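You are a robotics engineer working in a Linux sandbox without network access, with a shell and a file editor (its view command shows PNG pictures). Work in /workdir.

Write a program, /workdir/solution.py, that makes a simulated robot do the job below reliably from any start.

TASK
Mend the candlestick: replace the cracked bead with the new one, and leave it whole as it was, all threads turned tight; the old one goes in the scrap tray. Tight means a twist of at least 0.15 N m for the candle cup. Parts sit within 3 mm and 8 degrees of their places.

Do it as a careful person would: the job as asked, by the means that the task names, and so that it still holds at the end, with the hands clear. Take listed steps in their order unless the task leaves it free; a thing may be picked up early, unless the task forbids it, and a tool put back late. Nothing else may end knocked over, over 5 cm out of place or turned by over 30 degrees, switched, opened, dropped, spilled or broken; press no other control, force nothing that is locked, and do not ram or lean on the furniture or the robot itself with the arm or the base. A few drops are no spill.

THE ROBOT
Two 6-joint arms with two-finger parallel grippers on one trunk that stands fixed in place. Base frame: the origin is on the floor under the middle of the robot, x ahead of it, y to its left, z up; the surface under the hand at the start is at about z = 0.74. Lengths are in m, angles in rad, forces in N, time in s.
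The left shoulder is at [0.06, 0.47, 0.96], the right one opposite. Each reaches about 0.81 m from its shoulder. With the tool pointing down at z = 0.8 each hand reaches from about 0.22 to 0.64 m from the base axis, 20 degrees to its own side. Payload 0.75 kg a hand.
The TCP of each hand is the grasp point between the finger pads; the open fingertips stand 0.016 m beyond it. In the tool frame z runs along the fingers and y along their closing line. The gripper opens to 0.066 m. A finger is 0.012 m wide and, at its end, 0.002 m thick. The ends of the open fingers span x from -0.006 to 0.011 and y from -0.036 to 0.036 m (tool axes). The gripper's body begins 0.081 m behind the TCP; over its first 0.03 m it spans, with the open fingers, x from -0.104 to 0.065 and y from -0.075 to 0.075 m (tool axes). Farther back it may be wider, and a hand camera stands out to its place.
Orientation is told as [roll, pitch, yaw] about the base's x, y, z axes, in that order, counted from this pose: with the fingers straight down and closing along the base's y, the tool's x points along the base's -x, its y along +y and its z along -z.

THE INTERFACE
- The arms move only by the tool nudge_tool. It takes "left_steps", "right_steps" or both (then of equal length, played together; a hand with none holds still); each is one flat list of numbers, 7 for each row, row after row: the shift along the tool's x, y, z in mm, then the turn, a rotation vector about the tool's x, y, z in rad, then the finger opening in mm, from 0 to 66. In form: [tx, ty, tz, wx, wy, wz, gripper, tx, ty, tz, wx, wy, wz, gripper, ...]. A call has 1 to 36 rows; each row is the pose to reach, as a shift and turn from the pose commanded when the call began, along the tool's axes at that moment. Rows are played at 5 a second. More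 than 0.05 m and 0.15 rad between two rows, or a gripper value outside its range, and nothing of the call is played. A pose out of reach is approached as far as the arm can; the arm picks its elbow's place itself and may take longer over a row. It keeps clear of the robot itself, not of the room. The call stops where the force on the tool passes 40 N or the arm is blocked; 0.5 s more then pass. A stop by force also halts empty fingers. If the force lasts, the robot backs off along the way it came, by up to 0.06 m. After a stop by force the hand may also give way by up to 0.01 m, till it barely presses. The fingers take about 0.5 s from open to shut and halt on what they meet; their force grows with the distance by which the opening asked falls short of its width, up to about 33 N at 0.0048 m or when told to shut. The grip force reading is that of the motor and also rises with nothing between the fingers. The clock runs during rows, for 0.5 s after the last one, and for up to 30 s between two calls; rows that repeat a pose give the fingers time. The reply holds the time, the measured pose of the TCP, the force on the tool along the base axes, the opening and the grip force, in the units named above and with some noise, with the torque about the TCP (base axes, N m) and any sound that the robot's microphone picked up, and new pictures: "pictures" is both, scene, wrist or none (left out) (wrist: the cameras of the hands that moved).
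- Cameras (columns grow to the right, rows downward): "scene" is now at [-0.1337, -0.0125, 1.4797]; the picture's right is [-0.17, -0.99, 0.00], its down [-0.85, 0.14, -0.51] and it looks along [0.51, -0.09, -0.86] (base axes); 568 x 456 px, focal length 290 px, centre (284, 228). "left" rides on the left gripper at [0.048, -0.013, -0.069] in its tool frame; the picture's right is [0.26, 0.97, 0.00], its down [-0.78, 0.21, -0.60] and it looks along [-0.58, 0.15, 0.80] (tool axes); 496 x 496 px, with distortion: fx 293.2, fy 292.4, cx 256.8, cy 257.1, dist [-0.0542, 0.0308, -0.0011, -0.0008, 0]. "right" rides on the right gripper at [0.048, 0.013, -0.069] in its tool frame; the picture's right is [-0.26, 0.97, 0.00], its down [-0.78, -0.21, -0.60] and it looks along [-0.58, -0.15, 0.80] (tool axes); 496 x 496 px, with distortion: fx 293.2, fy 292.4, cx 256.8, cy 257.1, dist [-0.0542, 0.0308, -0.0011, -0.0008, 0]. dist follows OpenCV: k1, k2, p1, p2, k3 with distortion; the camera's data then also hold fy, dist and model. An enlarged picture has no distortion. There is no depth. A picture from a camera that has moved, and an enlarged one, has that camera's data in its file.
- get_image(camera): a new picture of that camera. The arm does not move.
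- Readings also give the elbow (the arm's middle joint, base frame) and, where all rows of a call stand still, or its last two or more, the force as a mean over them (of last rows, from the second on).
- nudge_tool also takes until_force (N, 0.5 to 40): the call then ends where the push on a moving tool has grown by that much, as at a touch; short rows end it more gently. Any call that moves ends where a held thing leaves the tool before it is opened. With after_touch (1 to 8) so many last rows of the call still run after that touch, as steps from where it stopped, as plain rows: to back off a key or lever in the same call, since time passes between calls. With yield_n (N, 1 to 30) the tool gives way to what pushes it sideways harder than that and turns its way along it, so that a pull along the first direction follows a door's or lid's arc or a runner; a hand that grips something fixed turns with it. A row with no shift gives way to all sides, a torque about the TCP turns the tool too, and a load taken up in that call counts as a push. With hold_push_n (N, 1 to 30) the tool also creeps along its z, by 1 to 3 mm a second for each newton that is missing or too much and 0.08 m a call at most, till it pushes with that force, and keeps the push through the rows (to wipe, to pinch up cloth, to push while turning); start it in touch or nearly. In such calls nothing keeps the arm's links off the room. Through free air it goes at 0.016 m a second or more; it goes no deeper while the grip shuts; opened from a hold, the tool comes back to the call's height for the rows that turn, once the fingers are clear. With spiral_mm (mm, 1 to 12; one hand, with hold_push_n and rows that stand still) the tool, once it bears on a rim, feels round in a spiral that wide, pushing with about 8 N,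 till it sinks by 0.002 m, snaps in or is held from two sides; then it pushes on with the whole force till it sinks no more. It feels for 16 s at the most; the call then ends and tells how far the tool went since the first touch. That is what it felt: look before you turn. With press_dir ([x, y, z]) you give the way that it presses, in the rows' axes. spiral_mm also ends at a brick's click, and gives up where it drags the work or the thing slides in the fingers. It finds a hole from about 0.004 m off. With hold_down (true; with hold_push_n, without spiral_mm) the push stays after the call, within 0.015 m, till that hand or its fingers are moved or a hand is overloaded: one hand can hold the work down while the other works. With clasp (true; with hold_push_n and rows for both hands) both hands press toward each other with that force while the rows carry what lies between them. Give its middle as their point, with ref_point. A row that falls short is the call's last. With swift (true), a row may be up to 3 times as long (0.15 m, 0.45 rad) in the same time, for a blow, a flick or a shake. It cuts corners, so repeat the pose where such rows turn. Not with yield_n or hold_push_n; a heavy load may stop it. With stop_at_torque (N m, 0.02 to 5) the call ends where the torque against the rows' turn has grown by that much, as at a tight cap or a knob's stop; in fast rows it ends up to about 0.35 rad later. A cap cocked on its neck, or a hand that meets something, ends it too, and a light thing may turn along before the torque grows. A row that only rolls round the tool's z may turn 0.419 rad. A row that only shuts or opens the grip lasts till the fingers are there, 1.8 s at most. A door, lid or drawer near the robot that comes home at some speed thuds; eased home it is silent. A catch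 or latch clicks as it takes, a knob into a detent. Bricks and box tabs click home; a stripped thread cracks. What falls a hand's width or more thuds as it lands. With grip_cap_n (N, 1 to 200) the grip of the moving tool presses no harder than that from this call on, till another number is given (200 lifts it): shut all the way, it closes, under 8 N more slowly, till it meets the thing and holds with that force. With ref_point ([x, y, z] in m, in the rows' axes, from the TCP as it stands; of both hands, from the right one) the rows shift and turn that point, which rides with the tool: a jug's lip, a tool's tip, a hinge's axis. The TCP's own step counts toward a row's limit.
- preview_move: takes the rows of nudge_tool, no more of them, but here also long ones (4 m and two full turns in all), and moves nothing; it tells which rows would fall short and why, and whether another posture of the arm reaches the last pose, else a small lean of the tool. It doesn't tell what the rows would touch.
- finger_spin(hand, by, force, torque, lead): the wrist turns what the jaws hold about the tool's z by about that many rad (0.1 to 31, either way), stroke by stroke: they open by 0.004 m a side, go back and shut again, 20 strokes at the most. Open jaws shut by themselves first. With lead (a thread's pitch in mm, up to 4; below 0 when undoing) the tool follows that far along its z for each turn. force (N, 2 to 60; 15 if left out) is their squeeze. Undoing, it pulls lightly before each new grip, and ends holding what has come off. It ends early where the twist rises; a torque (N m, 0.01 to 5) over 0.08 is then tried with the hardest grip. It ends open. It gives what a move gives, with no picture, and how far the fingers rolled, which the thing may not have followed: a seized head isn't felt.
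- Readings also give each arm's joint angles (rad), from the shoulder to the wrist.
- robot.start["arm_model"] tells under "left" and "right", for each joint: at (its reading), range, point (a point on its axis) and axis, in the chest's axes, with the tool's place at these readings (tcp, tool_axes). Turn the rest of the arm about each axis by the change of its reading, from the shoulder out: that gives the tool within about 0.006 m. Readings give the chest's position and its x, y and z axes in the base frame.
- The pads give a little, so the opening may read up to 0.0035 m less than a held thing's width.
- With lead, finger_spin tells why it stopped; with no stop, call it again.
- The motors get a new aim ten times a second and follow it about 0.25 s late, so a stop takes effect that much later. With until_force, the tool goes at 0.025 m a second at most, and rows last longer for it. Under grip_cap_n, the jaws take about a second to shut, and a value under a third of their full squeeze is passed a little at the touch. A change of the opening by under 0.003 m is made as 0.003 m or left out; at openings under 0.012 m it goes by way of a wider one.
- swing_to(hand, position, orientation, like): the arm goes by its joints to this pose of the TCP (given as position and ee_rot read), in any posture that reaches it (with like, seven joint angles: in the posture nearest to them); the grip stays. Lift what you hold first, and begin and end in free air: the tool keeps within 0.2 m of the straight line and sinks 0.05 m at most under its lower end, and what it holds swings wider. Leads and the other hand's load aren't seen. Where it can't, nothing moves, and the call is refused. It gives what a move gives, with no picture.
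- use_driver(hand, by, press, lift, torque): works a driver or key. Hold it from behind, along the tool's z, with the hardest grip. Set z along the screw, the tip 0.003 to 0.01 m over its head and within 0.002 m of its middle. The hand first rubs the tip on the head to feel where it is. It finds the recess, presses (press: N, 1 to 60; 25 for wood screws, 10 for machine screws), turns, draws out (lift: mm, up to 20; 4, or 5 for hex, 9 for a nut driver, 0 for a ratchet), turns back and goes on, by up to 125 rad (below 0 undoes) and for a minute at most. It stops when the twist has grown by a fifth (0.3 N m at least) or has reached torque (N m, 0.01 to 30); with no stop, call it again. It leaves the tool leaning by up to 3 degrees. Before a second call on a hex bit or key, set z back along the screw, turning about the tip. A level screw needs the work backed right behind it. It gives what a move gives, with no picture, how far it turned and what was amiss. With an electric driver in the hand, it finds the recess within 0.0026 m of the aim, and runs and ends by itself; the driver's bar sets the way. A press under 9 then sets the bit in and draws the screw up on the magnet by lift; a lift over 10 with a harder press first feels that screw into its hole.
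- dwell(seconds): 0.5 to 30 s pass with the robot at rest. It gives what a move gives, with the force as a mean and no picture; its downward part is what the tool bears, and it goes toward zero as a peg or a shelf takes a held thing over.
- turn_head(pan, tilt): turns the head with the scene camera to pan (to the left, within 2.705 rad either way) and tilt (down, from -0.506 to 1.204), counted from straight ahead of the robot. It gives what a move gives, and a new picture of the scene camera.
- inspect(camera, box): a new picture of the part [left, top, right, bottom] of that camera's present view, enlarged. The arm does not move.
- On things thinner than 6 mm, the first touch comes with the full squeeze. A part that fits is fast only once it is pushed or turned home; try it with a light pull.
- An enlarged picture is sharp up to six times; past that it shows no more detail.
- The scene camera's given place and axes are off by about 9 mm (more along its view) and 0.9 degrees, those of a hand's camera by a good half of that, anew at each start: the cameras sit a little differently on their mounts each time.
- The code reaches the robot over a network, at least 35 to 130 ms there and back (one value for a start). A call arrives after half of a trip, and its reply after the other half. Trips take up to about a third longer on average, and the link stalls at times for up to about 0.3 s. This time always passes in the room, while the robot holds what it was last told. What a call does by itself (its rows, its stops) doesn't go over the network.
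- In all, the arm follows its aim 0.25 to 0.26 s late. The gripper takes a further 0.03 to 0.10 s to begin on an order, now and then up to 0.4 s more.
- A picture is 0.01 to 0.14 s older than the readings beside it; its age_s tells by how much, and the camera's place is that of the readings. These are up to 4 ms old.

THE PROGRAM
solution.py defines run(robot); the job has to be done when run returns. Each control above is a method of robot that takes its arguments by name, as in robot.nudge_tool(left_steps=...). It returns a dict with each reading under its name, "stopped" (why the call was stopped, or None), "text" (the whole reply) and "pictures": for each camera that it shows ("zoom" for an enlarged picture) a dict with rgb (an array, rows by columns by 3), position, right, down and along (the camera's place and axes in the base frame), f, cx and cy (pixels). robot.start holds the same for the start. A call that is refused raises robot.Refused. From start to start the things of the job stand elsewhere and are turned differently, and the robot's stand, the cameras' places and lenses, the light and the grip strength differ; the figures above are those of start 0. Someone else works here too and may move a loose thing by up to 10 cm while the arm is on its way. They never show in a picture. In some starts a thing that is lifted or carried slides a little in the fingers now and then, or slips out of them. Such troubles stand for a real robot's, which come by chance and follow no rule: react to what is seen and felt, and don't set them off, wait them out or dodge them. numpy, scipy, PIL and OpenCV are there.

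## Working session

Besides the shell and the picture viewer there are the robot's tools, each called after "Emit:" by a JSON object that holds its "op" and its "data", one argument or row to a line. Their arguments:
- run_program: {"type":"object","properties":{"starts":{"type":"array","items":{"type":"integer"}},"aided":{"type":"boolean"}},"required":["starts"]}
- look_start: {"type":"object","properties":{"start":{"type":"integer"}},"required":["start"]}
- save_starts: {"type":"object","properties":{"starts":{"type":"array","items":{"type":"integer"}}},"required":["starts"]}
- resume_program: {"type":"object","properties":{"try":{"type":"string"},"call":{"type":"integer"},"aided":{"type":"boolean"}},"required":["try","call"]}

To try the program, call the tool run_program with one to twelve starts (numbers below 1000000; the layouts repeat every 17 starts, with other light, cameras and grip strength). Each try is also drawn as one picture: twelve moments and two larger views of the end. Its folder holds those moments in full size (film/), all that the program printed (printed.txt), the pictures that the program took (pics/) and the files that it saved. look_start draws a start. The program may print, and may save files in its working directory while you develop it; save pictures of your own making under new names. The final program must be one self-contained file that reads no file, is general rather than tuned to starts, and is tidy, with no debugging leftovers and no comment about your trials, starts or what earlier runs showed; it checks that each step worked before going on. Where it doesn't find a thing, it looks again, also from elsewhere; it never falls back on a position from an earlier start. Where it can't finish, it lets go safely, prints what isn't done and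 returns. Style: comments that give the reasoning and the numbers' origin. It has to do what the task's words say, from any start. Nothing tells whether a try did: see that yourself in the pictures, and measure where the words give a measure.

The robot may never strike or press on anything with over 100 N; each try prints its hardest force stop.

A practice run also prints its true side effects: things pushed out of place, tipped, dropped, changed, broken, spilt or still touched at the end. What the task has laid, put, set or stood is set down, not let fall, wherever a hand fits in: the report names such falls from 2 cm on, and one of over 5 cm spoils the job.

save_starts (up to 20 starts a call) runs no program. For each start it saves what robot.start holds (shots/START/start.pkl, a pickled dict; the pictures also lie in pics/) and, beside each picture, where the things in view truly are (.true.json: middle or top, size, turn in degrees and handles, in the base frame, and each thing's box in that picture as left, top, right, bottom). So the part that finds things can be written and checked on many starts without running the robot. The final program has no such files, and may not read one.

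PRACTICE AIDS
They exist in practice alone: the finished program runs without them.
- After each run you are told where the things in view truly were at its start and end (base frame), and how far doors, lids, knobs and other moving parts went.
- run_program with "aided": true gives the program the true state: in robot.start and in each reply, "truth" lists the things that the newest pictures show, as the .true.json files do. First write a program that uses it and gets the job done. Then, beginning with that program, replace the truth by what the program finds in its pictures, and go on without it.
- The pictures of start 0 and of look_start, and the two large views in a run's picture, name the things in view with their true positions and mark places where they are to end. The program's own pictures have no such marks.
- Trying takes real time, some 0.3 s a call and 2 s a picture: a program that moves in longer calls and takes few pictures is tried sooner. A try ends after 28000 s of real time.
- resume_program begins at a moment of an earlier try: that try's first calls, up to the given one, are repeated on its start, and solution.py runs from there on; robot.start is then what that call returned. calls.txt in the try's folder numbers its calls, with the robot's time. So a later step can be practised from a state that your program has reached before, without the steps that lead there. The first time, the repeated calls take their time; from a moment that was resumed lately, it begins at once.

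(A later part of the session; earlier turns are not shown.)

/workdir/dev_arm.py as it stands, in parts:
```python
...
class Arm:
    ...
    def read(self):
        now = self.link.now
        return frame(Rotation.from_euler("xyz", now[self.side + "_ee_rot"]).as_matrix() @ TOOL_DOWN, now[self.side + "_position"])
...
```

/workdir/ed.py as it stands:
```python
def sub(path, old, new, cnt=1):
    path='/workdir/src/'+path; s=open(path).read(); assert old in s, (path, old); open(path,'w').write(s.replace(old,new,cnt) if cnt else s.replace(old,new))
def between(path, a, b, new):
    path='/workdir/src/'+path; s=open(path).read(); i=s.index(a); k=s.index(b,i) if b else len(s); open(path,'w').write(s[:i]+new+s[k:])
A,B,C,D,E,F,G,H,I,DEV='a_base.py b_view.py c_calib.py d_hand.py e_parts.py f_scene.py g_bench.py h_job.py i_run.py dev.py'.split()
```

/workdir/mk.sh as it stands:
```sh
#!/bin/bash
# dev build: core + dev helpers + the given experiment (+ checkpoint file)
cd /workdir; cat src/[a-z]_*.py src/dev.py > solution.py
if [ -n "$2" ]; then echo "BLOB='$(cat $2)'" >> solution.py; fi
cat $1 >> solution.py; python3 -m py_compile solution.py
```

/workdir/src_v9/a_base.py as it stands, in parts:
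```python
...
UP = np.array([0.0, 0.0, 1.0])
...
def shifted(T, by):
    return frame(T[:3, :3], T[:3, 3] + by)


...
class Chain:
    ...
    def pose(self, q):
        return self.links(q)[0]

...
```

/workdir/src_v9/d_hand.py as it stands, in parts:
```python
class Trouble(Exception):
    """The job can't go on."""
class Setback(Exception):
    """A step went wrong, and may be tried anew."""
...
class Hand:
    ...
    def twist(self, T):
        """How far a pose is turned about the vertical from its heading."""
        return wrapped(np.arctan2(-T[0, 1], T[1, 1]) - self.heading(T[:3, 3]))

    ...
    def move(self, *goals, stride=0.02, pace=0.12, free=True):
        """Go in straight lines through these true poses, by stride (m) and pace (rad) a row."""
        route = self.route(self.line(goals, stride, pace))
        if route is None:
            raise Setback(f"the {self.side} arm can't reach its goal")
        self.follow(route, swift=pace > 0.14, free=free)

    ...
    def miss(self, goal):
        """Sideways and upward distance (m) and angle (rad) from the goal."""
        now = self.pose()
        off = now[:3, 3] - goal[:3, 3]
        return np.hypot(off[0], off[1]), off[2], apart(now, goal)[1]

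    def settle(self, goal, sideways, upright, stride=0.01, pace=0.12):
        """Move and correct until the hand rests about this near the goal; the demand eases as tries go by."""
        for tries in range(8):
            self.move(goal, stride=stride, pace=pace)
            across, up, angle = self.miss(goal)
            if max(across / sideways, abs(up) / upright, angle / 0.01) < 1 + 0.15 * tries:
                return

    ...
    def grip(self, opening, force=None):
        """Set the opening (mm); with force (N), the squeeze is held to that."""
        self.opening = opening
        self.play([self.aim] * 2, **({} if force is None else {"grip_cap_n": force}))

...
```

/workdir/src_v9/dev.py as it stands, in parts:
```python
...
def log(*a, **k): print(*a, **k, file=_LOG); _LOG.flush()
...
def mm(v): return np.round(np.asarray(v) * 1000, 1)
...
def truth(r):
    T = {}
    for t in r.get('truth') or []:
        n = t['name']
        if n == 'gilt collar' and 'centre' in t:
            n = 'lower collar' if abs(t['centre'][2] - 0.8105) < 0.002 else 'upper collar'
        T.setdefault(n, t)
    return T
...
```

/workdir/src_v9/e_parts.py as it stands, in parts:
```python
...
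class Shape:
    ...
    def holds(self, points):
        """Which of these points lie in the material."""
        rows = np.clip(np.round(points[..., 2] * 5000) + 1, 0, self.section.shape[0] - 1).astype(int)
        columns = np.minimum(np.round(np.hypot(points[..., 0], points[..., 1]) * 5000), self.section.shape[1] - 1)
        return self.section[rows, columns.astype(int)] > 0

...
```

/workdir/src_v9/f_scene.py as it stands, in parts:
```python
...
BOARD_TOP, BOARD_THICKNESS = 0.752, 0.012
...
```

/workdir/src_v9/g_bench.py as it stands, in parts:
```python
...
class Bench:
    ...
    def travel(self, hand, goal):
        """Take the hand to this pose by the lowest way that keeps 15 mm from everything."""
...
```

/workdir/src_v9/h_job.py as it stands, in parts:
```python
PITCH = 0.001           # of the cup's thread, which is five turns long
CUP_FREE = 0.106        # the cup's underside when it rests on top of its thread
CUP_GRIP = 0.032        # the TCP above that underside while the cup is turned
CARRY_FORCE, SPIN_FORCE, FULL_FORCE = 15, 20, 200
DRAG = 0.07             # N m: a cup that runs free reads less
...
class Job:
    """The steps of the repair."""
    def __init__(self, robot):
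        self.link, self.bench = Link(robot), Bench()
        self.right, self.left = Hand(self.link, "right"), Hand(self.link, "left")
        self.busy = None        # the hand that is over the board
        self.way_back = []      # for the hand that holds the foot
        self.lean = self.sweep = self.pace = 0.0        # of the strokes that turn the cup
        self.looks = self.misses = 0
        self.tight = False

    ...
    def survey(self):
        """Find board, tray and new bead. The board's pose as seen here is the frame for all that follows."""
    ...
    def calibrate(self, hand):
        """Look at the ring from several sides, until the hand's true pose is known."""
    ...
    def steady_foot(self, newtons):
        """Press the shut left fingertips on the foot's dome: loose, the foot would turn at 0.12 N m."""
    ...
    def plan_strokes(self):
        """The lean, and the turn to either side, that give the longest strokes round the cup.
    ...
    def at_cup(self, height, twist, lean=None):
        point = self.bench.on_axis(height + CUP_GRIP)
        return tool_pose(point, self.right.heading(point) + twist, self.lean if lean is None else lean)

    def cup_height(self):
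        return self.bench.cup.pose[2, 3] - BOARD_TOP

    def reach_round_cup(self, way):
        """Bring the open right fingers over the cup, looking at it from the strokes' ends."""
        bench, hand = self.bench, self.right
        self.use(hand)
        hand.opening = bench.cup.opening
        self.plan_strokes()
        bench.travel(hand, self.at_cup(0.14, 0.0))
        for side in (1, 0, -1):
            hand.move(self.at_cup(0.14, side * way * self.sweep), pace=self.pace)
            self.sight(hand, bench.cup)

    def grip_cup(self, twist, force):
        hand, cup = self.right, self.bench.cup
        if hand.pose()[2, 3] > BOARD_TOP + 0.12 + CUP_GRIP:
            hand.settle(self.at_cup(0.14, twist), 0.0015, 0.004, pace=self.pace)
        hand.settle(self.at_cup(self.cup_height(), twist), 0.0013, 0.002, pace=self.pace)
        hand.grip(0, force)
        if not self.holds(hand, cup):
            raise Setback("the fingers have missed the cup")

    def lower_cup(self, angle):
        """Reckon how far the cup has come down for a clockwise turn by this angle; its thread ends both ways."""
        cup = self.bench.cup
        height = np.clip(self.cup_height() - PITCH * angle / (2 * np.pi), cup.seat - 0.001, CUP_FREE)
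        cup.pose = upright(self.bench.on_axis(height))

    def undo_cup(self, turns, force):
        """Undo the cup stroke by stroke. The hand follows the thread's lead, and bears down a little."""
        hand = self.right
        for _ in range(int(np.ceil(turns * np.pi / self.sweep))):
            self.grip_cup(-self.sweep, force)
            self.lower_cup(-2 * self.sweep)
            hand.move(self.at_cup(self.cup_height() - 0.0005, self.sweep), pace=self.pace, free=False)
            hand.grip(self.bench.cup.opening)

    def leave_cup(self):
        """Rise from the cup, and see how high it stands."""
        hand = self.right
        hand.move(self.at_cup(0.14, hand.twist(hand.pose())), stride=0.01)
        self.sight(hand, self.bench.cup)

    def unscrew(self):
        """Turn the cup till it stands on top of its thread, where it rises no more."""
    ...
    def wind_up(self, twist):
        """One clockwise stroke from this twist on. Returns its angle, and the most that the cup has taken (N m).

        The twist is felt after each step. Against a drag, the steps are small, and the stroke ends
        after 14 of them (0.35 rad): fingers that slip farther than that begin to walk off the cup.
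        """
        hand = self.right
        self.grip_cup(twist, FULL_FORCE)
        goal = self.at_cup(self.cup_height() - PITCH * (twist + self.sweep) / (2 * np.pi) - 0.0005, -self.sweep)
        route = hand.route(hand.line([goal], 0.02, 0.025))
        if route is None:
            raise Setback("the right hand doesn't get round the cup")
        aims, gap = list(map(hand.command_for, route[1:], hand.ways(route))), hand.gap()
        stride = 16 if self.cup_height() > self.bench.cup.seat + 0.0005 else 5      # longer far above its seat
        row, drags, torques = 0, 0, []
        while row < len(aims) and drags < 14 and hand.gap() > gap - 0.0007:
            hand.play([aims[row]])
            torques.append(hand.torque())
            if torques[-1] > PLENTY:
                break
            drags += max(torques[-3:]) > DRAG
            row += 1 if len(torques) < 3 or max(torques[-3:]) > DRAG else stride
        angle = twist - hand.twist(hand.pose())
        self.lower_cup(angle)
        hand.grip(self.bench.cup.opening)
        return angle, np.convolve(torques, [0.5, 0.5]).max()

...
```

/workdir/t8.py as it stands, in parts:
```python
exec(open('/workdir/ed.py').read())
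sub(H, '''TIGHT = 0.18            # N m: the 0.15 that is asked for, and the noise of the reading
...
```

Emit:
{"op": "run_program", "data": {
  "starts": [824,58,32,90],
  "aided": true
}}

```text
start 824: the program ran to its end; ended at 319 s after 138 calls; force stops 0; side effects: candle foot is still touched; candle sconce is still touched; picture: runs/057_start824/film.png
truly, at the start (base frame, m): silver stem middle [0.48, -0.098, 0.791], turned -90.0 degrees; gilt collar middle [0.48, -0.098, 0.81], turned -90.0 degrees; new bead middle [0.442, 0.056, 0.765], turned 45.0 degrees; drip pan middle [0.48, -0.098, 0.855], turned -90.0 degrees; candle cup middle [0.48, -0.098, 0.873], turned -90.0 degrees; cracked bead middle [0.48, -0.098, 0.828], turned -90.0 degrees; candle scrap top [0.54, -0.278, 0.756], turned -90.0 degrees; candlestick foot middle [0.48, -0.098, 0.808], turned -90.0 degrees; repair board middle [0.48, -0.098, 0.75], turned -90.0 degrees; scrap tray middle [0.54, -0.278, 0.766], turned -90.0 degrees
truly, at the end (base frame, m): silver stem middle [0.481, -0.097, 0.79], turned -88.0 degrees; gilt collar middle [0.481, -0.097, 0.809], turned -89.0 degrees; new bead middle [0.442, 0.057, 0.765], turned 45.0 degrees; gilt collar middle [0.481, -0.097, 0.844], turned -89.0 degrees; drip pan middle [0.482, -0.097, 0.854], turned -88.0 degrees; candle cup middle [0.477, -0.09, 0.876], turned -98.0 degrees; cracked bead middle [0.481, -0.097, 0.827], turned -89.0 degrees; candle scrap top [0.54, -0.277, 0.756], turned -90.0 degrees; candlestick foot middle [0.481, -0.097, 0.808], turned -90.0 degrees; repair board middle [0.48, -0.097, 0.75], turned -90.0 degrees; scrap tray middle [0.54, -0.277, 0.766], turned -90.0 degrees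; candlestick leaflet middle [0.831, -0.067, 0.873], turned -100.0 degrees

start 58: the program ran to its end; ended at 365 s after 146 calls; force stops 0; side effects: candle foot is still touched; picture: runs/057_start58/film.png
truly, at the start (base frame, m): silver stem middle [0.33, -0.098, 0.791], turned -90.0 degrees; gilt collar middle [0.33, -0.098, 0.81], turned -90.0 degrees; new bead middle [0.418, 0.018, 0.765], turned 95.0 degrees; drip pan middle [0.33, -0.098, 0.855], turned -90.0 degrees; candle cup middle [0.33, -0.098, 0.873], turned -90.0 degrees; cracked bead middle [0.33, -0.098, 0.828], turned -90.0 degrees; candle scrap top [0.39, -0.278, 0.756], turned -90.0 degrees; candlestick foot middle [0.33, -0.098, 0.808], turned -90.0 degrees; repair board middle [0.33, -0.098, 0.75], turned -90.0 degrees; scrap tray middle [0.39, -0.278, 0.766], turned -90.0 degrees; candlestick leaflet middle [0.681, -0.019, 0.873], turned -85.0 degrees
truly, at the end (base frame, m): silver stem middle [0.332, -0.098, 0.79], turned -91.0 degrees; gilt collar middle [0.332, -0.098, 0.809], turned -91.0 degrees; new bead middle [0.419, 0.018, 0.765], turned 95.0 degrees; drip pan middle [0.331, -0.098, 0.854], turned -91.0 degrees; candle cup middle [0.332, -0.098, 0.876], turned -81.0 degrees; cracked bead middle [0.332, -0.098, 0.827], turned -91.0 degrees; candle scrap top [0.391, -0.278, 0.756], turned -90.0 degrees; candlestick foot middle [0.332, -0.098, 0.808], turned -91.0 degrees; repair board middle [0.331, -0.098, 0.75], turned -90.0 degrees; scrap tray middle [0.391, -0.278, 0.766], turned -90.0 degrees; candlestick leaflet middle [0.681, -0.019, 0.873], turned -85.0 degrees

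start 32: the program ran to its end; ended at 492 s after 177 calls; force stops 0; side effects: candle foot is still touched; picture: runs/057_start32/film.png
truly, at the start (base frame, m): silver stem middle [0.48, -0.048, 0.791], turned -90.0 degrees; gilt collar middle [0.48, -0.048, 0.81], turned -90.0 degrees; new bead middle [0.519, 0.15, 0.765], turned 60.0 degrees; drip pan middle [0.48, -0.048, 0.855], turned -90.0 degrees; candle cup middle [0.48, -0.048, 0.873], turned -90.0 degrees; cracked bead middle [0.48, -0.048, 0.828], turned -90.0 degrees; candle scrap top [0.54, -0.228, 0.756], turned -90.0 degrees; scrap tray middle [0.54, -0.228, 0.766], turned -90.0 degrees; candlestick foot middle [0.48, -0.048, 0.808], turned -90.0 degrees; repair board middle [0.48, -0.048, 0.75], turned -90.0 degrees
truly, at the end (base frame, m): silver stem middle [0.482, -0.048, 0.79], turned -88.0 degrees; gilt collar middle [0.482, -0.048, 0.809], turned -88.0 degrees; new bead middle [0.52, 0.15, 0.765], turned 60.0 degrees; gilt collar middle [0.483, -0.049, 0.844], turned -88.0 degrees; drip pan middle [0.483, -0.049, 0.854], turned -88.0 degrees; candle cup middle [0.483, -0.049, 0.876], turned -69.0 degrees; cracked bead middle [0.483, -0.048, 0.827], turned -88.0 degrees; candle scrap top [0.541, -0.228, 0.756], turned -90.0 degrees; candlestick foot middle [0.482, -0.048, 0.808], turned -88.0 degrees; repair board middle [0.481, -0.048, 0.75], turned -90.0 degrees; scrap tray middle [0.541, -0.228, 0.766], turned -90.0 degrees; candlestick leaflet middle [0.828, -0.11, 0.873], turned -84.0 degrees

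start 90: the program ran to its end; ended at 291 s after 125 calls; force stops 0; side effects: candle foot is still touched; picture: runs/057_start90/film.png
truly, at the start (base frame, m): silver stem middle [0.43, -0.048, 0.791], turned -90.0 degrees; gilt collar middle [0.43, -0.048, 0.81], turned -90.0 degrees; new bead middle [0.401, 0.081, 0.765], turned -102.0 degrees; drip pan middle [0.43, -0.048, 0.855], turned -90.0 degrees; candle cup middle [0.43, -0.048, 0.873], turned -90.0 degrees; cracked bead middle [0.43, -0.048, 0.828], turned -90.0 degrees; candle scrap top [0.49, -0.228, 0.756], turned -90.0 degrees; candlestick foot middle [0.43, -0.048, 0.808], turned -90.0 degrees; repair board middle [0.43, -0.048, 0.75], turned -90.0 degrees; scrap tray middle [0.49, -0.228, 0.766], turned -90.0 degrees
truly, at the end (base frame, m): silver stem middle [0.432, -0.049, 0.79], turned -88.0 degrees; gilt collar middle [0.432, -0.05, 0.81], turned -88.0 degrees; new bead middle [0.401, 0.081, 0.765], turned -102.0 degrees; gilt collar middle [0.433, -0.05, 0.845], turned -88.0 degrees; drip pan middle [0.431, -0.049, 0.857], turned -89.0 degrees; candle cup middle [0.411, -0.041, 0.869], turned 53.0 degrees; cracked bead middle [0.433, -0.05, 0.827], turned -88.0 degrees; candle scrap top [0.49, -0.228, 0.756], turned -90.0 degrees; candlestick foot middle [0.431, -0.049, 0.808], turned -89.0 degrees; repair board middle [0.43, -0.048, 0.75], turned -90.0 degrees; scrap tray middle [0.49, -0.228, 0.766], turned -90.0 degrees; candlestick leaflet middle [0.788, 0.009, 0.873], turned -94.0 degrees
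```

```bash
cd /workdir; for s in 824 58 32 90; do echo == $s; grep STROKE runs/057_start$s/log.txt | cut -c8-200; done
```

```text
== 824
mode 0.0015 h 106.0 high 2.0 rose 0.6 miss [ 0.2 -0.7  1.7] F [-4.1, -3.9, 0.4] true [ 0.  0. 23.] z 0.877 t 0 | open true [ 0.  0. 22.] z 0.876 t 0
mode 0.0015 h 106.0 high -0.2 rose -0.0 miss [ 0.1 -0.7  1.5] F [1.5, 0.9, 2.0] true [ 0.  0. 22.] z 0.876 t 0 | open true [ 0.  0. 22.] z 0.876 t 0
mode 0.0015 h 106.0 high 0.7 rose -2.4 miss [ 0.2 -0.8 -0.9] F [-3.4, -2.5, -0.2] true [ 1.  0. 22.] z 0.876 t 1 | open true [ 1.  0. 22.] z 0.876 t 0
mode 0.0015 h 106.0 high -1.3 rose -0.2 miss [-0.4 -0.3  1.3] F [-3.5, -3.9, -0.1] true [ 0.  1. 22.] z 0.876 t 0 | open true [ 0.  1. 22.] z 0.876 t 0
mode 0.0015 h 106.0 high 0.2 rose -2.7 miss [-0.8 -0.1 -1.2] F [1.8, 1.8, -0.2] true [ 0.  0. 22.] z 0.876 t 1 | open true [ 0.  0. 22.] z 0.876 t 0
mode 0.0015 h 106.0 high -3.3 rose 0.0 miss [ 0.2 -0.3  1.5] F [6.2, 5.8, -0.2] true [ 0.  0. 22.] z 0.876 t 1 | open true [ 0.  0. 22.] z 0.876 t 0
mode 0.0015 h 106.0 high 1.3 rose -0.5 miss [-0.2  0.1  1. ] F [2.9, 1.8, 0.5] true [ 0.  0. 22.] z 0.876 t 0 | open true [ 0.  0. 22.] z 0.876 t 0
mode 0.003 h 106.0 high 1.2 rose -1.0 miss [-0.3  0.2  2. ] F [6.0, 4.2, 2.0] true [ 0.  0. 22.] z 0.876 t 0 | open true [ 0.  0. 22.] z 0.876 t 0
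mode 0.003 h 106.0 high 0.7 rose -0.5 miss [ 0.2 -0.5  2.5] F [2.9, 3.0, 0.3] true [ 0. -1. 22.] z 0.876 t 0 | open true [ 0. -1. 22.] z 0.876 t 0
mode 0.003 h 106.0 high 0.5 rose -0.8 miss [0.5 0.1 2.2] F [6.9, 5.9, 2.7] true [ 0.  0. 22.] z 0.876 t 0 | open true [ 0.  0. 22.] z 0.876 t 0
mode 0.003 h 106.0 high -0.2 rose -0.4 miss [ 0.5 -0.2  2.6] F [5.5, 5.1, 4.5] true [ 0.  0. 22.] z 0.876 t 0 | open true [ 0.  0. 22.] z 0.876 t 0
mode 0.003 h 106.0 high -1.4 rose -0.3 miss [-0.7  0.2  2.7] F [0.1, 0.1, 2.3] true [ 0.  0. 22.] z 0.876 t 0 | open true [ 0.  0. 22.] z 0.876 t 0
mode 0.003 h 106.0 high 2.9 rose 2.5 miss [ 0.3 -0.3  5.5] F [-7.5, -6.1, -2.0] true [-1.  0. 24.] z 0.878 t 1 | open true [-1.  0. 22.] z 0.876 t 0
mode 0.003 h 106.0 high 0.3 rose -0.6 miss [ 1.  -0.1  2.4] F [-0.8, -0.9, -0.4] true [-1.  0. 22.] z 0.876 t 0 | open true [-1.  0. 22.] z 0.876 t 0
mode None h 106.0 high 1.2 rose -0.2 miss [-0.1 -0.3  1.5] F [-4.5, -3.8, -0.3] true [-1.  0. 22.] z 0.876 t 0 | open true [-1.  0. 22.] z 0.876 t 0
mode None h 106.0 high -1.2 rose 1.8 miss [-0.8  1.8  1.1] F [-3.7, -3.9, -0.6] true [-1.  2. 24.] z 0.878 t 0 | open true [-5.  7. 22.] z 0.876 t 18
== 58
mode 0.0015 h 106.0 high -0.2 rose 1.0 miss [ 2.1 -1.7  1.9] F [0.8, 1.7, -3.4] true [ 0.  0. 22.] z 0.876 t 0 | open true [ 0.  0. 22.] z 0.876 t 0
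mode 0.0015 h 106.0 high 0.2 rose 0.5 miss [ 2.2 -1.9  2. ] F [-0.1, 0.0, -0.2] true [ 0.  0. 22.] z 0.876 t 1 | open true [ 0.  0. 22.] z 0.876 t 0
mode 0.0015 h 106.0 high -1.1 rose -0.2 miss [ 2.2 -2.1  1.3] F [-0.7, -1.1, 1.9] true [ 0. -1. 22.] z 0.876 t 0 | open true [ 0.  0. 22.] z 0.876 t 0
mode 0.0015 h 106.0 high 1.2 rose -0.3 miss [ 3.4 -1.9  1.2] F [1.8, 0.9, -0.7] true [-1. -1. 22.] z 0.876 t 1 | open true [ 0. -1. 22.] z 0.876 t 0
mode 0.0015 h 106.0 high -0.6 rose -0.4 miss [ 2.6 -1.5  1.1] F [0.9, -0.9, 2.1] true [ 0.  0. 22.] z 0.876 t 0 | open true [ 0.  0. 22.] z 0.876 t 0
mode 0.0015 h 106.0 high -0.1 rose 0.0 miss [ 1.5 -1.7  1.5] F [-2.8, -2.5, 0.4] true [ 0.  0. 22.] z 0.876 t 0 | open true [ 0.  0. 22.] z 0.876 t 0
mode 0.0015 h 106.0 high 0.5 rose -0.5 miss [ 1.8 -1.6  1. ] F [-0.3, -2.8, 0.4] true [ 0.  0. 22.] z 0.876 t 0 | open true [ 0.  0. 22.] z 0.876 t 0
mode 0.003 h 106.0 high 0.4 rose -0.8 miss [ 2.3 -1.6  2.2] F [-1.2, -2.7, 2.9] true [ 0.  0. 22.] z 0.876 t 0 | open true [ 1.  0. 22.] z 0.876 t 0
mode 0.003 h 106.0 high 0.3 rose -0.1 miss [ 3.2 -1.2  2.9] F [1.9, 1.7, 7.4] true [ 0.  0. 22.] z 0.876 t 0 | open true [ 0.  0. 22.] z 0.876 t 0
mode 0.003 h 106.0 high -0.0 rose -0.2 miss [ 1.4 -1.3  2.8] F [-2.1, -3.5, 3.5] true [ 0.  0. 22.] z 0.876 t 0 | open true [ 1.  0. 22.] z 0.876 t 0
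mode 0.003 h 106.0 high 0.3 rose -0.3 miss [ 2.1 -1.4  2.7] F [-0.8, -1.6, 3.5] true [ 1.  0. 22.] z 0.876 t 0 | open true [ 1.  0. 22.] z 0.876 t 0
mode 0.003 h 106.0 high 0.6 rose -1.2 miss [ 2.3 -1.5  1.8] F [0.8, 0.3, 4.3] true [ 0.  0. 22.] z 0.876 t 0 | open true [ 0. -1. 22.] z 0.876 t 0
mode 0.003 h 106.0 high -0.2 rose -0.1 miss [ 2.  -1.4  2.9] F [0.6, 0.1, 5.9] true [ 0.  0. 22.] z 0.876 t 0 | open true [ 0.  0. 22.] z 0.876 t 0
mode 0.003 h 106.0 high -0.0 rose 0.0 miss [ 2.  -1.3  3. ] F [0.2, -1.2, 4.0] true [ 1.  0. 22.] z 0.876 t 0 | open true [ 1.  0. 22.] z 0.876 t 0
mode None h 106.0 high -0.2 rose 0.5 miss [ 1.2 -1.4  0.8] F [0.9, -1.6, 0.5] true [ 0.  0. 23.] z 0.877 t 1 | open true [ 1.  0. 22.] z 0.876 t 0
mode None h 106.0 high 0.9 rose -0.1 miss [ 1.8 -1.4  1.3] F [1.0, -1.2, 2.1] true [ 1.  0. 22.] z 0.876 t 0 | open true [ 1.  0. 22.] z 0.876 t 0
mode None h 106.0 high 0.0 rose -0.2 miss [ 2.1 -1.2  0.3] F [0.0, 0.8, 2.4] true [ 1.  0. 22.] z 0.876 t 0 | open true [ 1.  0. 22.] z 0.876 t 0
mode None h 106.0 high 0.5 rose -0.5 miss [ 1.4 -2.   0.5] F [0.0, -0.7, 1.2] true [ 0.  0. 22.] z 0.876 t 0 | open true [ 0. -1. 22.] z 0.876 t 0
mode None h 106.0 high 0.0 rose 1.1 miss [ 2.1 -1.6  1.6] F [-0.8, -1.8, -2.2] true [ 0.  0. 23.] z 0.877 t 1 | open true [ 0.  0. 22.] z 0.876 t 0
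mode None h 106.0 high -0.4 rose 0.0 miss [ 0.8 -1.7  0.1] F [-1.8, -4.4, -0.5] true [ 0.  0. 23.] z 0.877 t 1 | open true [ 0. -1. 22.] z 0.876 t 0
mode None h 106.0 high 1.3 rose -0.3 miss [ 1.8 -1.3  1.5] F [-2.1, -3.1, -0.1] true [ 1.  0. 22.] z 0.876 t 0 | open true [ 1.  0. 22.] z 0.876 t 0
== 32
mode 0.0015 h 105.5 high 0.6 rose 0.1 miss [ 2.8 -1.7  1.2] F [-7.1, -6.7, -0.8] true [ 0.  1. 22.] z 0.876 t 0 | open true [ 0.  0. 22.] z 0.876 t 0
mode 0.0015 h 105.9 high 1.1 rose -0.3 miss [ 3.1 -2.2  0.8] F [-10.1, -7.8, -1.0] true [ 0.  0. 22.] z 0.876 t 0 | open true [ 0.  1. 22.] z 0.876 t 0
mode 0.0015 h 106.0 high 0.2 rose -0.1 miss [ 2.2 -2.1  1.3] F [-7.0, -5.8, 0.3] true [-1.  0. 22.] z 0.876 t 0 | open true [-1. -1. 22.] z 0.876 t 0
mode 0.0015 h 106.0 high 1.6 rose 0.0 miss [ 2.4 -2.1  1.5] F [-3.2, -4.0, 1.5] true [-1.  0. 22.] z 0.876 t 1 | open true [ 0.  0. 22.] z 0.876 t 0
mode 0.0015 h 106.0 high -0.5 rose -0.8 miss [ 2.6 -2.1  0.7] F [-8.1, -6.4, 0.1] true [-1.  0. 22.] z 0.876 t 1 | open true [ 0.  0. 22.] z 0.876 t 0
mode 0.0015 h 106.0 high -0.6 rose -0.9 miss [ 2.4 -1.9  0.6] F [-3.3, -2.3, 1.3] true [ 0.  0. 22.] z 0.876 t 1 | open true [ 0.  0. 22.] z 0.876 t 0
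mode 0.0015 h 106.0 high 1.8 rose -0.1 miss [ 3.3 -1.9  1.4] F [-0.6, -1.2, 3.9] true [ 0.  0. 22.] z 0.876 t 1 | open true [ 0.  0. 22.] z 0.876 t 0
mode 0.003 h 106.0 high 0.2 rose 0.2 miss [ 2.7 -2.   3.2] F [-2.0, -1.3, -0.6] true [-1.  1. 23.] z 0.877 t 3 | open true [ 0. -1. 22.] z 0.876 t 0
mode 0.003 h 106.0 high 1.3 rose -0.1 miss [ 2.7 -2.9  2.9] F [7.8, 4.0, 7.2] true [ 0.  1. 22.] z 0.876 t 1 | open true [ 0.  0. 22.] z 0.876 t 1
mode 0.003 h 106.0 high 2.0 rose 0.3 miss [ 3.1 -2.8  3.3] F [-4.8, -5.3, -0.2] true [ 0.  1. 23.] z 0.877 t 3 | open true [ 0.  0. 22.] z 0.876 t 1
mode 0.003 h 106.0 high 0.6 rose -0.1 miss [ 3.7 -1.8  2.9] F [5.3, 2.8, 9.1] true [ 0.  0. 22.] z 0.876 t 1 | open true [ 1.  1. 22.] z 0.876 t 1
mode 0.003 h 106.0 high 1.9 rose -0.0 miss [ 2.8 -2.3  3. ] F [-6.3, -5.7, 0.1] true [ 0.  1. 22.] z 0.876 t 1 | open true [ 0.  0. 22.] z 0.876 t 1
mode 0.003 h 106.0 high -0.5 rose -0.0 miss [ 3.1 -2.8  3. ] F [-5.1, -4.8, -0.9] true [-1.  1. 22.] z 0.876 t 1 | open true [-1.  0. 22.] z 0.876 t 1
mode 0.003 h 106.0 high -0.3 rose 0.2 miss [ 4.  -2.3  3.2] F [-4.6, -4.8, 1.9] true [-1.  1. 22.] z 0.876 t 1 | open true [ 0.  1. 22.] z 0.876 t 1
mode None h 106.0 high 1.3 rose -0.0 miss [ 3.7 -2.   1.8] F [0.5, -1.1, 3.3] true [ 0.  1. 22.] z 0.876 t 1 | open true [ 0.  1. 22.] z 0.876 t 1
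mode None h 106.0 high -0.0 rose 0.2 miss [ 3.6 -3.2  0.7] F [-5.8, -5.2, -0.2] true [-1.  1. 23.] z 0.877 t 2 | open true [ 0.  0. 22.] z 0.876 t 1
mode None h 106.0 high 0.5 rose -0.0 miss [ 3.5 -2.9  1. ] F [-7.6, -7.4, -2.2] true [-1.  1. 22.] z 0.876 t 1 | open true [ 0.  0. 22.] z 0.876 t 1
mode None h 106.0 high 1.8 rose -0.7 miss [ 3.8 -2.2  1.7] F [7.0, 5.1, 8.0] true [ 0.  0. 22.] z 0.876 t 0 | open true [ 0.  1. 22.] z 0.876 t 1
mode None h 106.0 high -0.3 rose 1.6 miss [ 3.  -2.1  1.8] F [-7.5, -6.6, -0.3] true [-1.  1. 24.] z 0.878 t 1 | open true [ 0.  1. 22.] z 0.876 t 1
mode None h 106.0 high -1.8 rose 0.7 miss [ 3.6 -3.2 -0.6] F [-5.1, -5.5, -0.6] true [-1.  1. 23.] z 0.877 t 1 | open true [ 0.  1. 22.] z 0.876 t 1
mode None h 106.0 high 0.7 rose -0.0 miss [ 3.4 -3.1  1.2] F [-7.8, -7.0, -1.8] true [-1.  1. 23.] z 0.877 t 1 | open true [ 0.  0. 22.] z 0.876 t 1
== 90
mode 0.0015 h 106.0 high -0.2 rose 0.8 miss [ 2.6 -1.9  1.6] F [1.1, 0.4, -1.3] true [ 0.  0. 21.] z 0.875 t 1 | open true [ 0.  0. 21.] z 0.875 t 1
mode 0.0015 h 106.0 high 2.5 rose 0.5 miss [ 3.9 -2.1  2. ] F [5.5, 4.6, 0.8] true [ 0.  0. 21.] z 0.876 t 0 | open true [ 0.  0. 22.] z 0.876 t 1
mode 0.0015 h 106.0 high -1.4 rose 0.3 miss [ 3.7 -2.1  1.8] F [5.5, 5.0, 1.0] true [-1.  0. 22.] z 0.877 t 0 | open true [ 0.  0. 21.] z 0.876 t 0
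mode 0.0015 h 106.0 high 3.9 rose 0.2 miss [ 3.8 -1.7  1.7] F [5.3, 3.0, -1.0] true [-1.  1. 23.] z 0.877 t 1 | open true [ 0.  1. 22.] z 0.876 t 1
mode 0.0015 h 106.0 high 0.0 rose 0.5 miss [ 3.1 -1.6  2. ] F [4.8, 3.6, -1.5] true [-1.  1. 23.] z 0.877 t 2 | open true [ 0.  1. 21.] z 0.876 t 1
mode 0.0015 h 106.0 high -0.2 rose -0.6 miss [ 4.  -1.9  0.9] F [6.2, 5.0, -0.2] true [ 0.  0. 22.] z 0.876 t 0 | open true [ 0. -1. 21.] z 0.876 t 1
mode 0.0015 h 106.0 high 3.0 rose 0.0 miss [ 3.  -1.6  1.5] F [3.0, 2.0, -2.0] true [-1.  1. 22.] z 0.877 t 1 | open true [ 0.  1. 21.] z 0.876 t 1
mode 0.003 h 106.0 high 0.5 rose -0.8 miss [ 3.7 -1.8  2.2] F [6.8, 6.7, 4.0] true [-1.  0. 21.] z 0.876 t 1 | open true [ 0.  0. 22.] z 0.876 t 1
mode 0.003 h 106.0 high 1.4 rose -2.3 miss [ 2.4 -1.6  0.7] F [1.2, -0.6, -0.2] true [ 0.  1. 22.] z 0.876 t 0 | open true [ 0.  1. 22.] z 0.876 t 1
mode 0.003 h 106.0 high -1.6 rose -0.3 miss [ 3.7 -1.8  2.7] F [7.3, 6.0, 3.7] true [-1.  1. 21.] z 0.876 t 0 | open true [ 0.  0. 22.] z 0.876 t 1
mode 0.003 h 106.0 high 2.8 rose -0.8 miss [ 3.9 -1.8  2.2] F [4.6, 4.8, -0.3] true [-1.  0. 22.] z 0.876 t 0 | open true [ 0.  0. 21.] z 0.876 t 1
mode 0.003 h 106.0 high 2.6 rose -0.1 miss [ 3.9 -1.5  2.9] F [6.1, 4.3, -0.3] true [-1.  1. 22.] z 0.877 t 1 | open true [ 0.  0. 21.] z 0.876 t 1
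mode 0.003 h 106.0 high 2.7 rose 0.0 miss [ 3.7 -1.8  3. ] F [4.1, 2.7, -1.0] true [-1.  1. 23.] z 0.877 t 1 | open true [ 0.  0. 21.] z 0.876 t 1
mode 0.003 h 106.0 high -0.5 rose -0.2 miss [ 3.  -1.8  2.8] F [2.4, 1.9, -0.4] true [ 0.  1. 22.] z 0.876 t 0 | open true [ 0.  1. 22.] z 0.876 t 1
mode None h 106.0 high 2.6 rose -0.4 miss [ 3.8 -1.7  2.7] F [4.0, 4.4, 0.6] true [ 0.  1. 21.] z 0.876 t 0 | open true [ 0.  1. 21.] z 0.876 t 1
mode None h 106.0 high -1.1 rose 3.1 miss [ 1.  -0.4  2.5] F [0.8, -0.3, -1.6] true [-3.  2. 25.] z 0.880 t 3 | open true [-20.   8.  12.] z 0.869 t 67
```

```bash
cd /workdir; cat > e1.py <<'E'
exec(open('/workdir/ed.py').read())
sub(H, '''        self.lean = self.sweep = self.pace = 0.0        # of the strokes that turn the cup
''', '''        self.lean = self.sweep = self.pace = 0.0        # of the strokes that turn the cup
        self.drift = np.zeros(3)        # how far from its plan the thread makes a stroke end
''')
sub(H, '''        self.plan_strokes()
        bench.travel(hand, self.at_cup(0.14, 0.0))
''', '''        self.plan_strokes()
        self.drift = np.zeros(3)
        bench.travel(hand, self.at_cup(0.14, 0.0))
''')
between(H, '    def grip_cup(self', '    def lower_cup(self', '''    def cup_may_be_free(self):
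        return self.cup_height() > CUP_FREE - 2 * PITCH

    def grip_cup(self, twist, force):
        """Take the cup at this twist. Returns how much higher than meant the fingers have it."""
        hand, goal = self.right, self.at_cup(self.cup_height(), twist)
        if hand.pose()[2, 3] > BOARD_TOP + 0.12 + CUP_GRIP:
            hand.settle(self.at_cup(0.14, twist), 0.0015, 0.004, pace=self.pace)
        hand.settle(goal, 0.0013, 0.002, pace=self.pace)
        above = hand.miss(goal)[1]
        hand.grip(0, force)
        if not self.holds(hand, self.bench.cup):
            raise Setback("the fingers have missed the cup")
        return min(above, hand.miss(goal)[1])

    def release_cup(self, above):
        """Open the fingers. Off its thread, a cup that the hand has lifted would topple: it is brought down first."""
        hand = self.right
        for depth in (1, 2, 3) if self.cup_may_be_free() else ():
            end = shifted(self.at_cup(self.cup_height() + above, hand.twist(hand.pose())), self.drift)
            if hand.miss(end)[1] > 0.001:
                hand.move(shifted(end, -depth * BEARING * UP), stride=0.002, free=False)
        hand.grip(self.bench.cup.opening)

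''')
between(H, '    def undo_cup(self', '    def leave_cup(self', '''    def undo_cup(self, turns, force):
        """Undo the cup stroke by stroke, following the thread's lead and bearing down.

        While the thread holds, it shows where a stroke truly has to end; the later strokes end there too.
        """
        hand = self.right
        for _ in range(int(np.ceil(turns * np.pi / self.sweep))):
            above = self.grip_cup(-self.sweep, force)
            self.lower_cup(-2 * self.sweep)
            end = self.at_cup(self.cup_height() + above - BEARING, self.sweep)
            hand.move(shifted(end, self.drift), pace=self.pace, free=False)
            if not self.cup_may_be_free():
                self.drift = (hand.pose() - end)[:3, 3] * [1, 1, 0]
            self.release_cup(above)

''')
sub(H, '''        self.grip_cup(twist, FULL_FORCE)
        goal = self.at_cup(self.cup_height() - PITCH * (twist + self.sweep) / (2 * np.pi) - 0.0005, -self.sweep)
''', '''        above = self.grip_cup(twist, FULL_FORCE)
        # once the thread has taken, the hand hardly bears down, as that would add to the twist
        sink = PITCH * (twist + self.sweep) / (2 * np.pi) + (BEARING if self.cup_may_be_free() else 0.0005)
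        goal = self.at_cup(self.cup_height() + above - sink, -self.sweep)
''')
sub(H, '''        self.lower_cup(angle)
        hand.grip(self.bench.cup.opening)
''', '''        self.lower_cup(angle)
        self.release_cup(above)
''')
sub(H, '''CARRY_FORCE, SPIN''', '''BEARING = 0.002         # the hand aims this much too low, to keep the cup on the rod: that presses with 2 N or so
CARRY_FORCE, SPIN''')
E
python3 e1.py
cat > x61.py <<'E'
def true_off(j):
    T = truth(j.link.now)
    if 'candle cup' not in T or 'drip pan' not in T: return 'no truth'
    c, p = np.array(T['candle cup']['centre']), np.array(T['drip pan']['centre'])
    return f"{mm(c - p).astype(int)} t{T['candle cup']['tilt']}"
_g, _r = Job.grip_cup, Job.release_cup
S = {}
def g(j, twist, force):
    a = _g(j, twist, force); S.update(z=j.right.pose()[2, 3], s=f"STROKE {'undo' if twist < 0 else 'wind'} h {1000 * j.cup_height():.1f} above {1000 * a:.1f} then {1000 * j.right.miss(j.at_cup(j.cup_height(), twist))[1]:.1f} {true_off(j)}")
    return a
def r(j, above):
    h = j.right; n = CALLS[0]
    end = j.at_cup(j.cup_height() + above, h.twist(h.pose()))
    s = f" | end {mm((h.pose() - end)[:3, 3] - j.drift)} drift {mm(j.drift[:2])} {true_off(j)}"
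    _r(j, above)
    log(S['s'], s, f"| +{CALLS[0] - n - 1} {true_off(j)}")
    if truth(j.link.now).get('candle cup', {}).get('tilt', 0) > 5: raise Trouble('tipped')
Job.grip_cup, Job.release_cup = g, r
def body(robot):
    j = Job(robot); b = j.bench
    j.survey(); j.calibrate(j.right); j.calibrate(j.left)
    j.steady_foot(8); j.reach_round_cup(1)
    j.undo_cup(0.2, FULL_FORCE)
    j.undo_cup((CUP_FREE - j.cup_height()) / PITCH + 12 * j.sweep / np.pi, SPIN_FORCE)
    j.leave_cup(); log('STROKE seen', j.cup_height())
    for k in range(2):
        j.reach_round_cup(-1)
        for _ in range(2): j.wind_up(j.sweep)
        j.leave_cup(); log('STROKE seen', j.cup_height())
        j.unscrew(); log('STROKE seen', j.cup_height())
E
./mk.sh x61.py
```

```text
(no output)
```

Emit:
{"op": "run_program", "data": {
  "starts": [824,90,20],
  "aided": true
}}

```text
start 824: the program ran to its end; ended at 607 s after 297 calls; force stops 0; side effects: candle foot is still touched; candle sconce is still touched; picture: runs/058_start824/film.png
truly, at the start (base frame, m): silver stem middle [0.48, -0.098, 0.791], turned -90.0 degrees; gilt collar middle [0.48, -0.098, 0.81], turned -90.0 degrees; new bead middle [0.442, 0.056, 0.765], turned 45.0 degrees; drip pan middle [0.48, -0.098, 0.855], turned -90.0 degrees; candle cup middle [0.48, -0.098, 0.873], turned -90.0 degrees; cracked bead middle [0.48, -0.098, 0.828], turned -90.0 degrees; candle scrap top [0.54, -0.278, 0.756], turned -90.0 degrees; candlestick foot middle [0.48, -0.098, 0.808], turned -90.0 degrees; repair board middle [0.48, -0.098, 0.75], turned -90.0 degrees; scrap tray middle [0.54, -0.278, 0.766], turned -90.0 degrees
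truly, at the end (base frame, m): silver stem middle [0.478, -0.097, 0.794], turned -91.0 degrees; gilt collar middle [0.476, -0.097, 0.814], turned -91.0 degrees; new bead middle [0.443, 0.058, 0.765], turned 45.0 degrees; gilt collar middle [0.472, -0.097, 0.849], turned -91.0 degrees; drip pan middle [0.471, -0.097, 0.859], turned -91.0 degrees; candle cup middle [0.469, -0.097, 0.88], turned -19.0 degrees; cracked bead middle [0.474, -0.097, 0.831], turned -91.0 degrees; candle scrap top [0.541, -0.276, 0.756], turned -90.0 degrees; candlestick foot middle [0.476, -0.098, 0.812], turned -92.0 degrees; repair board middle [0.481, -0.096, 0.75], turned -90.0 degrees; scrap tray middle [0.541, -0.276, 0.766], turned -90.0 degrees; candlestick leaflet middle [0.831, -0.067, 0.873], turned -100.0 degrees
ine 2113, in g
    r = f(self, *a, **k)
  File "solution.py", line 624, in move
    self.follow(route, swift=pace > 0.14, free=free)
    ~~~~~~~~~~~^^^^^^^^^^^^^^^^^^^^^^^^^^^^^^^^^^^^^
  File "solution.py", line 640, in follow
    self.play(aims + [aims[-1], self.command_for(route[-1], 0.3 * ways[-1])], swift=swift)
    ~~~~~~~~~^^^^^^^^^^^^^^^^^^^^^^^^^^^^^^^^^^^^^^^^^^^^^^^^^^^^^^^^^^^^^^^^^^^^^^^^^^^^^
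  File "solution.py", line 572, in play
    raise Setback(f"the {self.side} arm stopped short ({reply['stopped'] or 'out of reach'})")
<run_path>.Setback: the right arm stopped short (stopped in row 17 (right hand): the held thing left the tool; the commanded pose is now the measured one)

start 90: the program ran to its end; ended at 577 s after 287 calls; force stops 0; side effects: candle foot is still touched; picture: runs/058_start90/film.png
truly, at the start (base frame, m): silver stem middle [0.43, -0.048, 0.791], turned -90.0 degrees; gilt collar middle [0.43, -0.048, 0.81], turned -90.0 degrees; new bead middle [0.401, 0.081, 0.765], turned -102.0 degrees; drip pan middle [0.43, -0.048, 0.855], turned -90.0 degrees; candle cup middle [0.43, -0.048, 0.873], turned -90.0 degrees; cracked bead middle [0.43, -0.048, 0.828], turned -90.0 degrees; candle scrap top [0.49, -0.228, 0.756], turned -90.0 degrees; candlestick foot middle [0.43, -0.048, 0.808], turned -90.0 degrees; repair board middle [0.43, -0.048, 0.75], turned -90.0 degrees; scrap tray middle [0.49, -0.228, 0.766], turned -90.0 degrees
truly, at the end (base frame, m): silver stem middle [0.431, -0.049, 0.79], turned -90.0 degrees; gilt collar middle [0.431, -0.049, 0.81], turned -90.0 degrees; new bead middle [0.401, 0.081, 0.765], turned -102.0 degrees; gilt collar middle [0.432, -0.049, 0.845], turned -90.0 degrees; drip pan middle [0.432, -0.049, 0.855], turned -90.0 degrees; candle cup middle [0.432, -0.049, 0.876], turned -104.0 degrees; cracked bead middle [0.432, -0.049, 0.827], turned -90.0 degrees; candle scrap top [0.49, -0.228, 0.756], turned -90.0 degrees; candlestick foot middle [0.431, -0.049, 0.808], turned -90.0 degrees; repair board middle [0.43, -0.048, 0.75], turned -90.0 degrees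; scrap tray middle [0.49, -0.228, 0.766], turned -90.0 degrees; candlestick leaflet middle [0.788, 0.009, 0.873], turned -94.0 degrees

start 20: the program ran to its end; ended at 656 s after 281 calls; force stops 0; side effects: candle foot is still touched; picture: runs/058_start20/film.png
truly, at the start (base frame, m): silver stem middle [0.48, -0.048, 0.791], turned -90.0 degrees; gilt collar middle [0.48, -0.048, 0.81], turned -90.0 degrees; new bead middle [0.486, 0.093, 0.765], turned 168.0 degrees; drip pan middle [0.48, -0.048, 0.855], turned -90.0 degrees; candle cup middle [0.48, -0.048, 0.873], turned -90.0 degrees; cracked bead middle [0.48, -0.048, 0.828], turned -90.0 degrees; candle scrap top [0.54, -0.228, 0.756], turned -90.0 degrees; candlestick foot middle [0.48, -0.048, 0.808], turned -90.0 degrees; repair board middle [0.48, -0.048, 0.75], turned -90.0 degrees; scrap tray middle [0.54, -0.228, 0.766], turned -90.0 degrees
truly, at the end (base frame, m): silver stem middle [0.482, -0.05, 0.79], turned -88.0 degrees; gilt collar middle [0.482, -0.05, 0.81], turned -88.0 degrees; new bead middle [0.487, 0.092, 0.765], turned 168.0 degrees; gilt collar middle [0.482, -0.05, 0.845], turned -88.0 degrees; drip pan middle [0.482, -0.05, 0.855], turned -88.0 degrees; candle cup middle [0.483, -0.05, 0.876], turned 7.0 degrees; cracked bead middle [0.482, -0.05, 0.827], turned -88.0 degrees; candle scrap top [0.541, -0.229, 0.756], turned -90.0 degrees; candlestick foot middle [0.482, -0.05, 0.808], turned -88.0 degrees; repair board middle [0.481, -0.049, 0.75], turned -90.0 degrees; scrap tray middle [0.541, -0.229, 0.766], turned -90.0 degrees; candlestick leaflet middle [0.826, -0.034, 0.873], turned -96.0 degrees
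```

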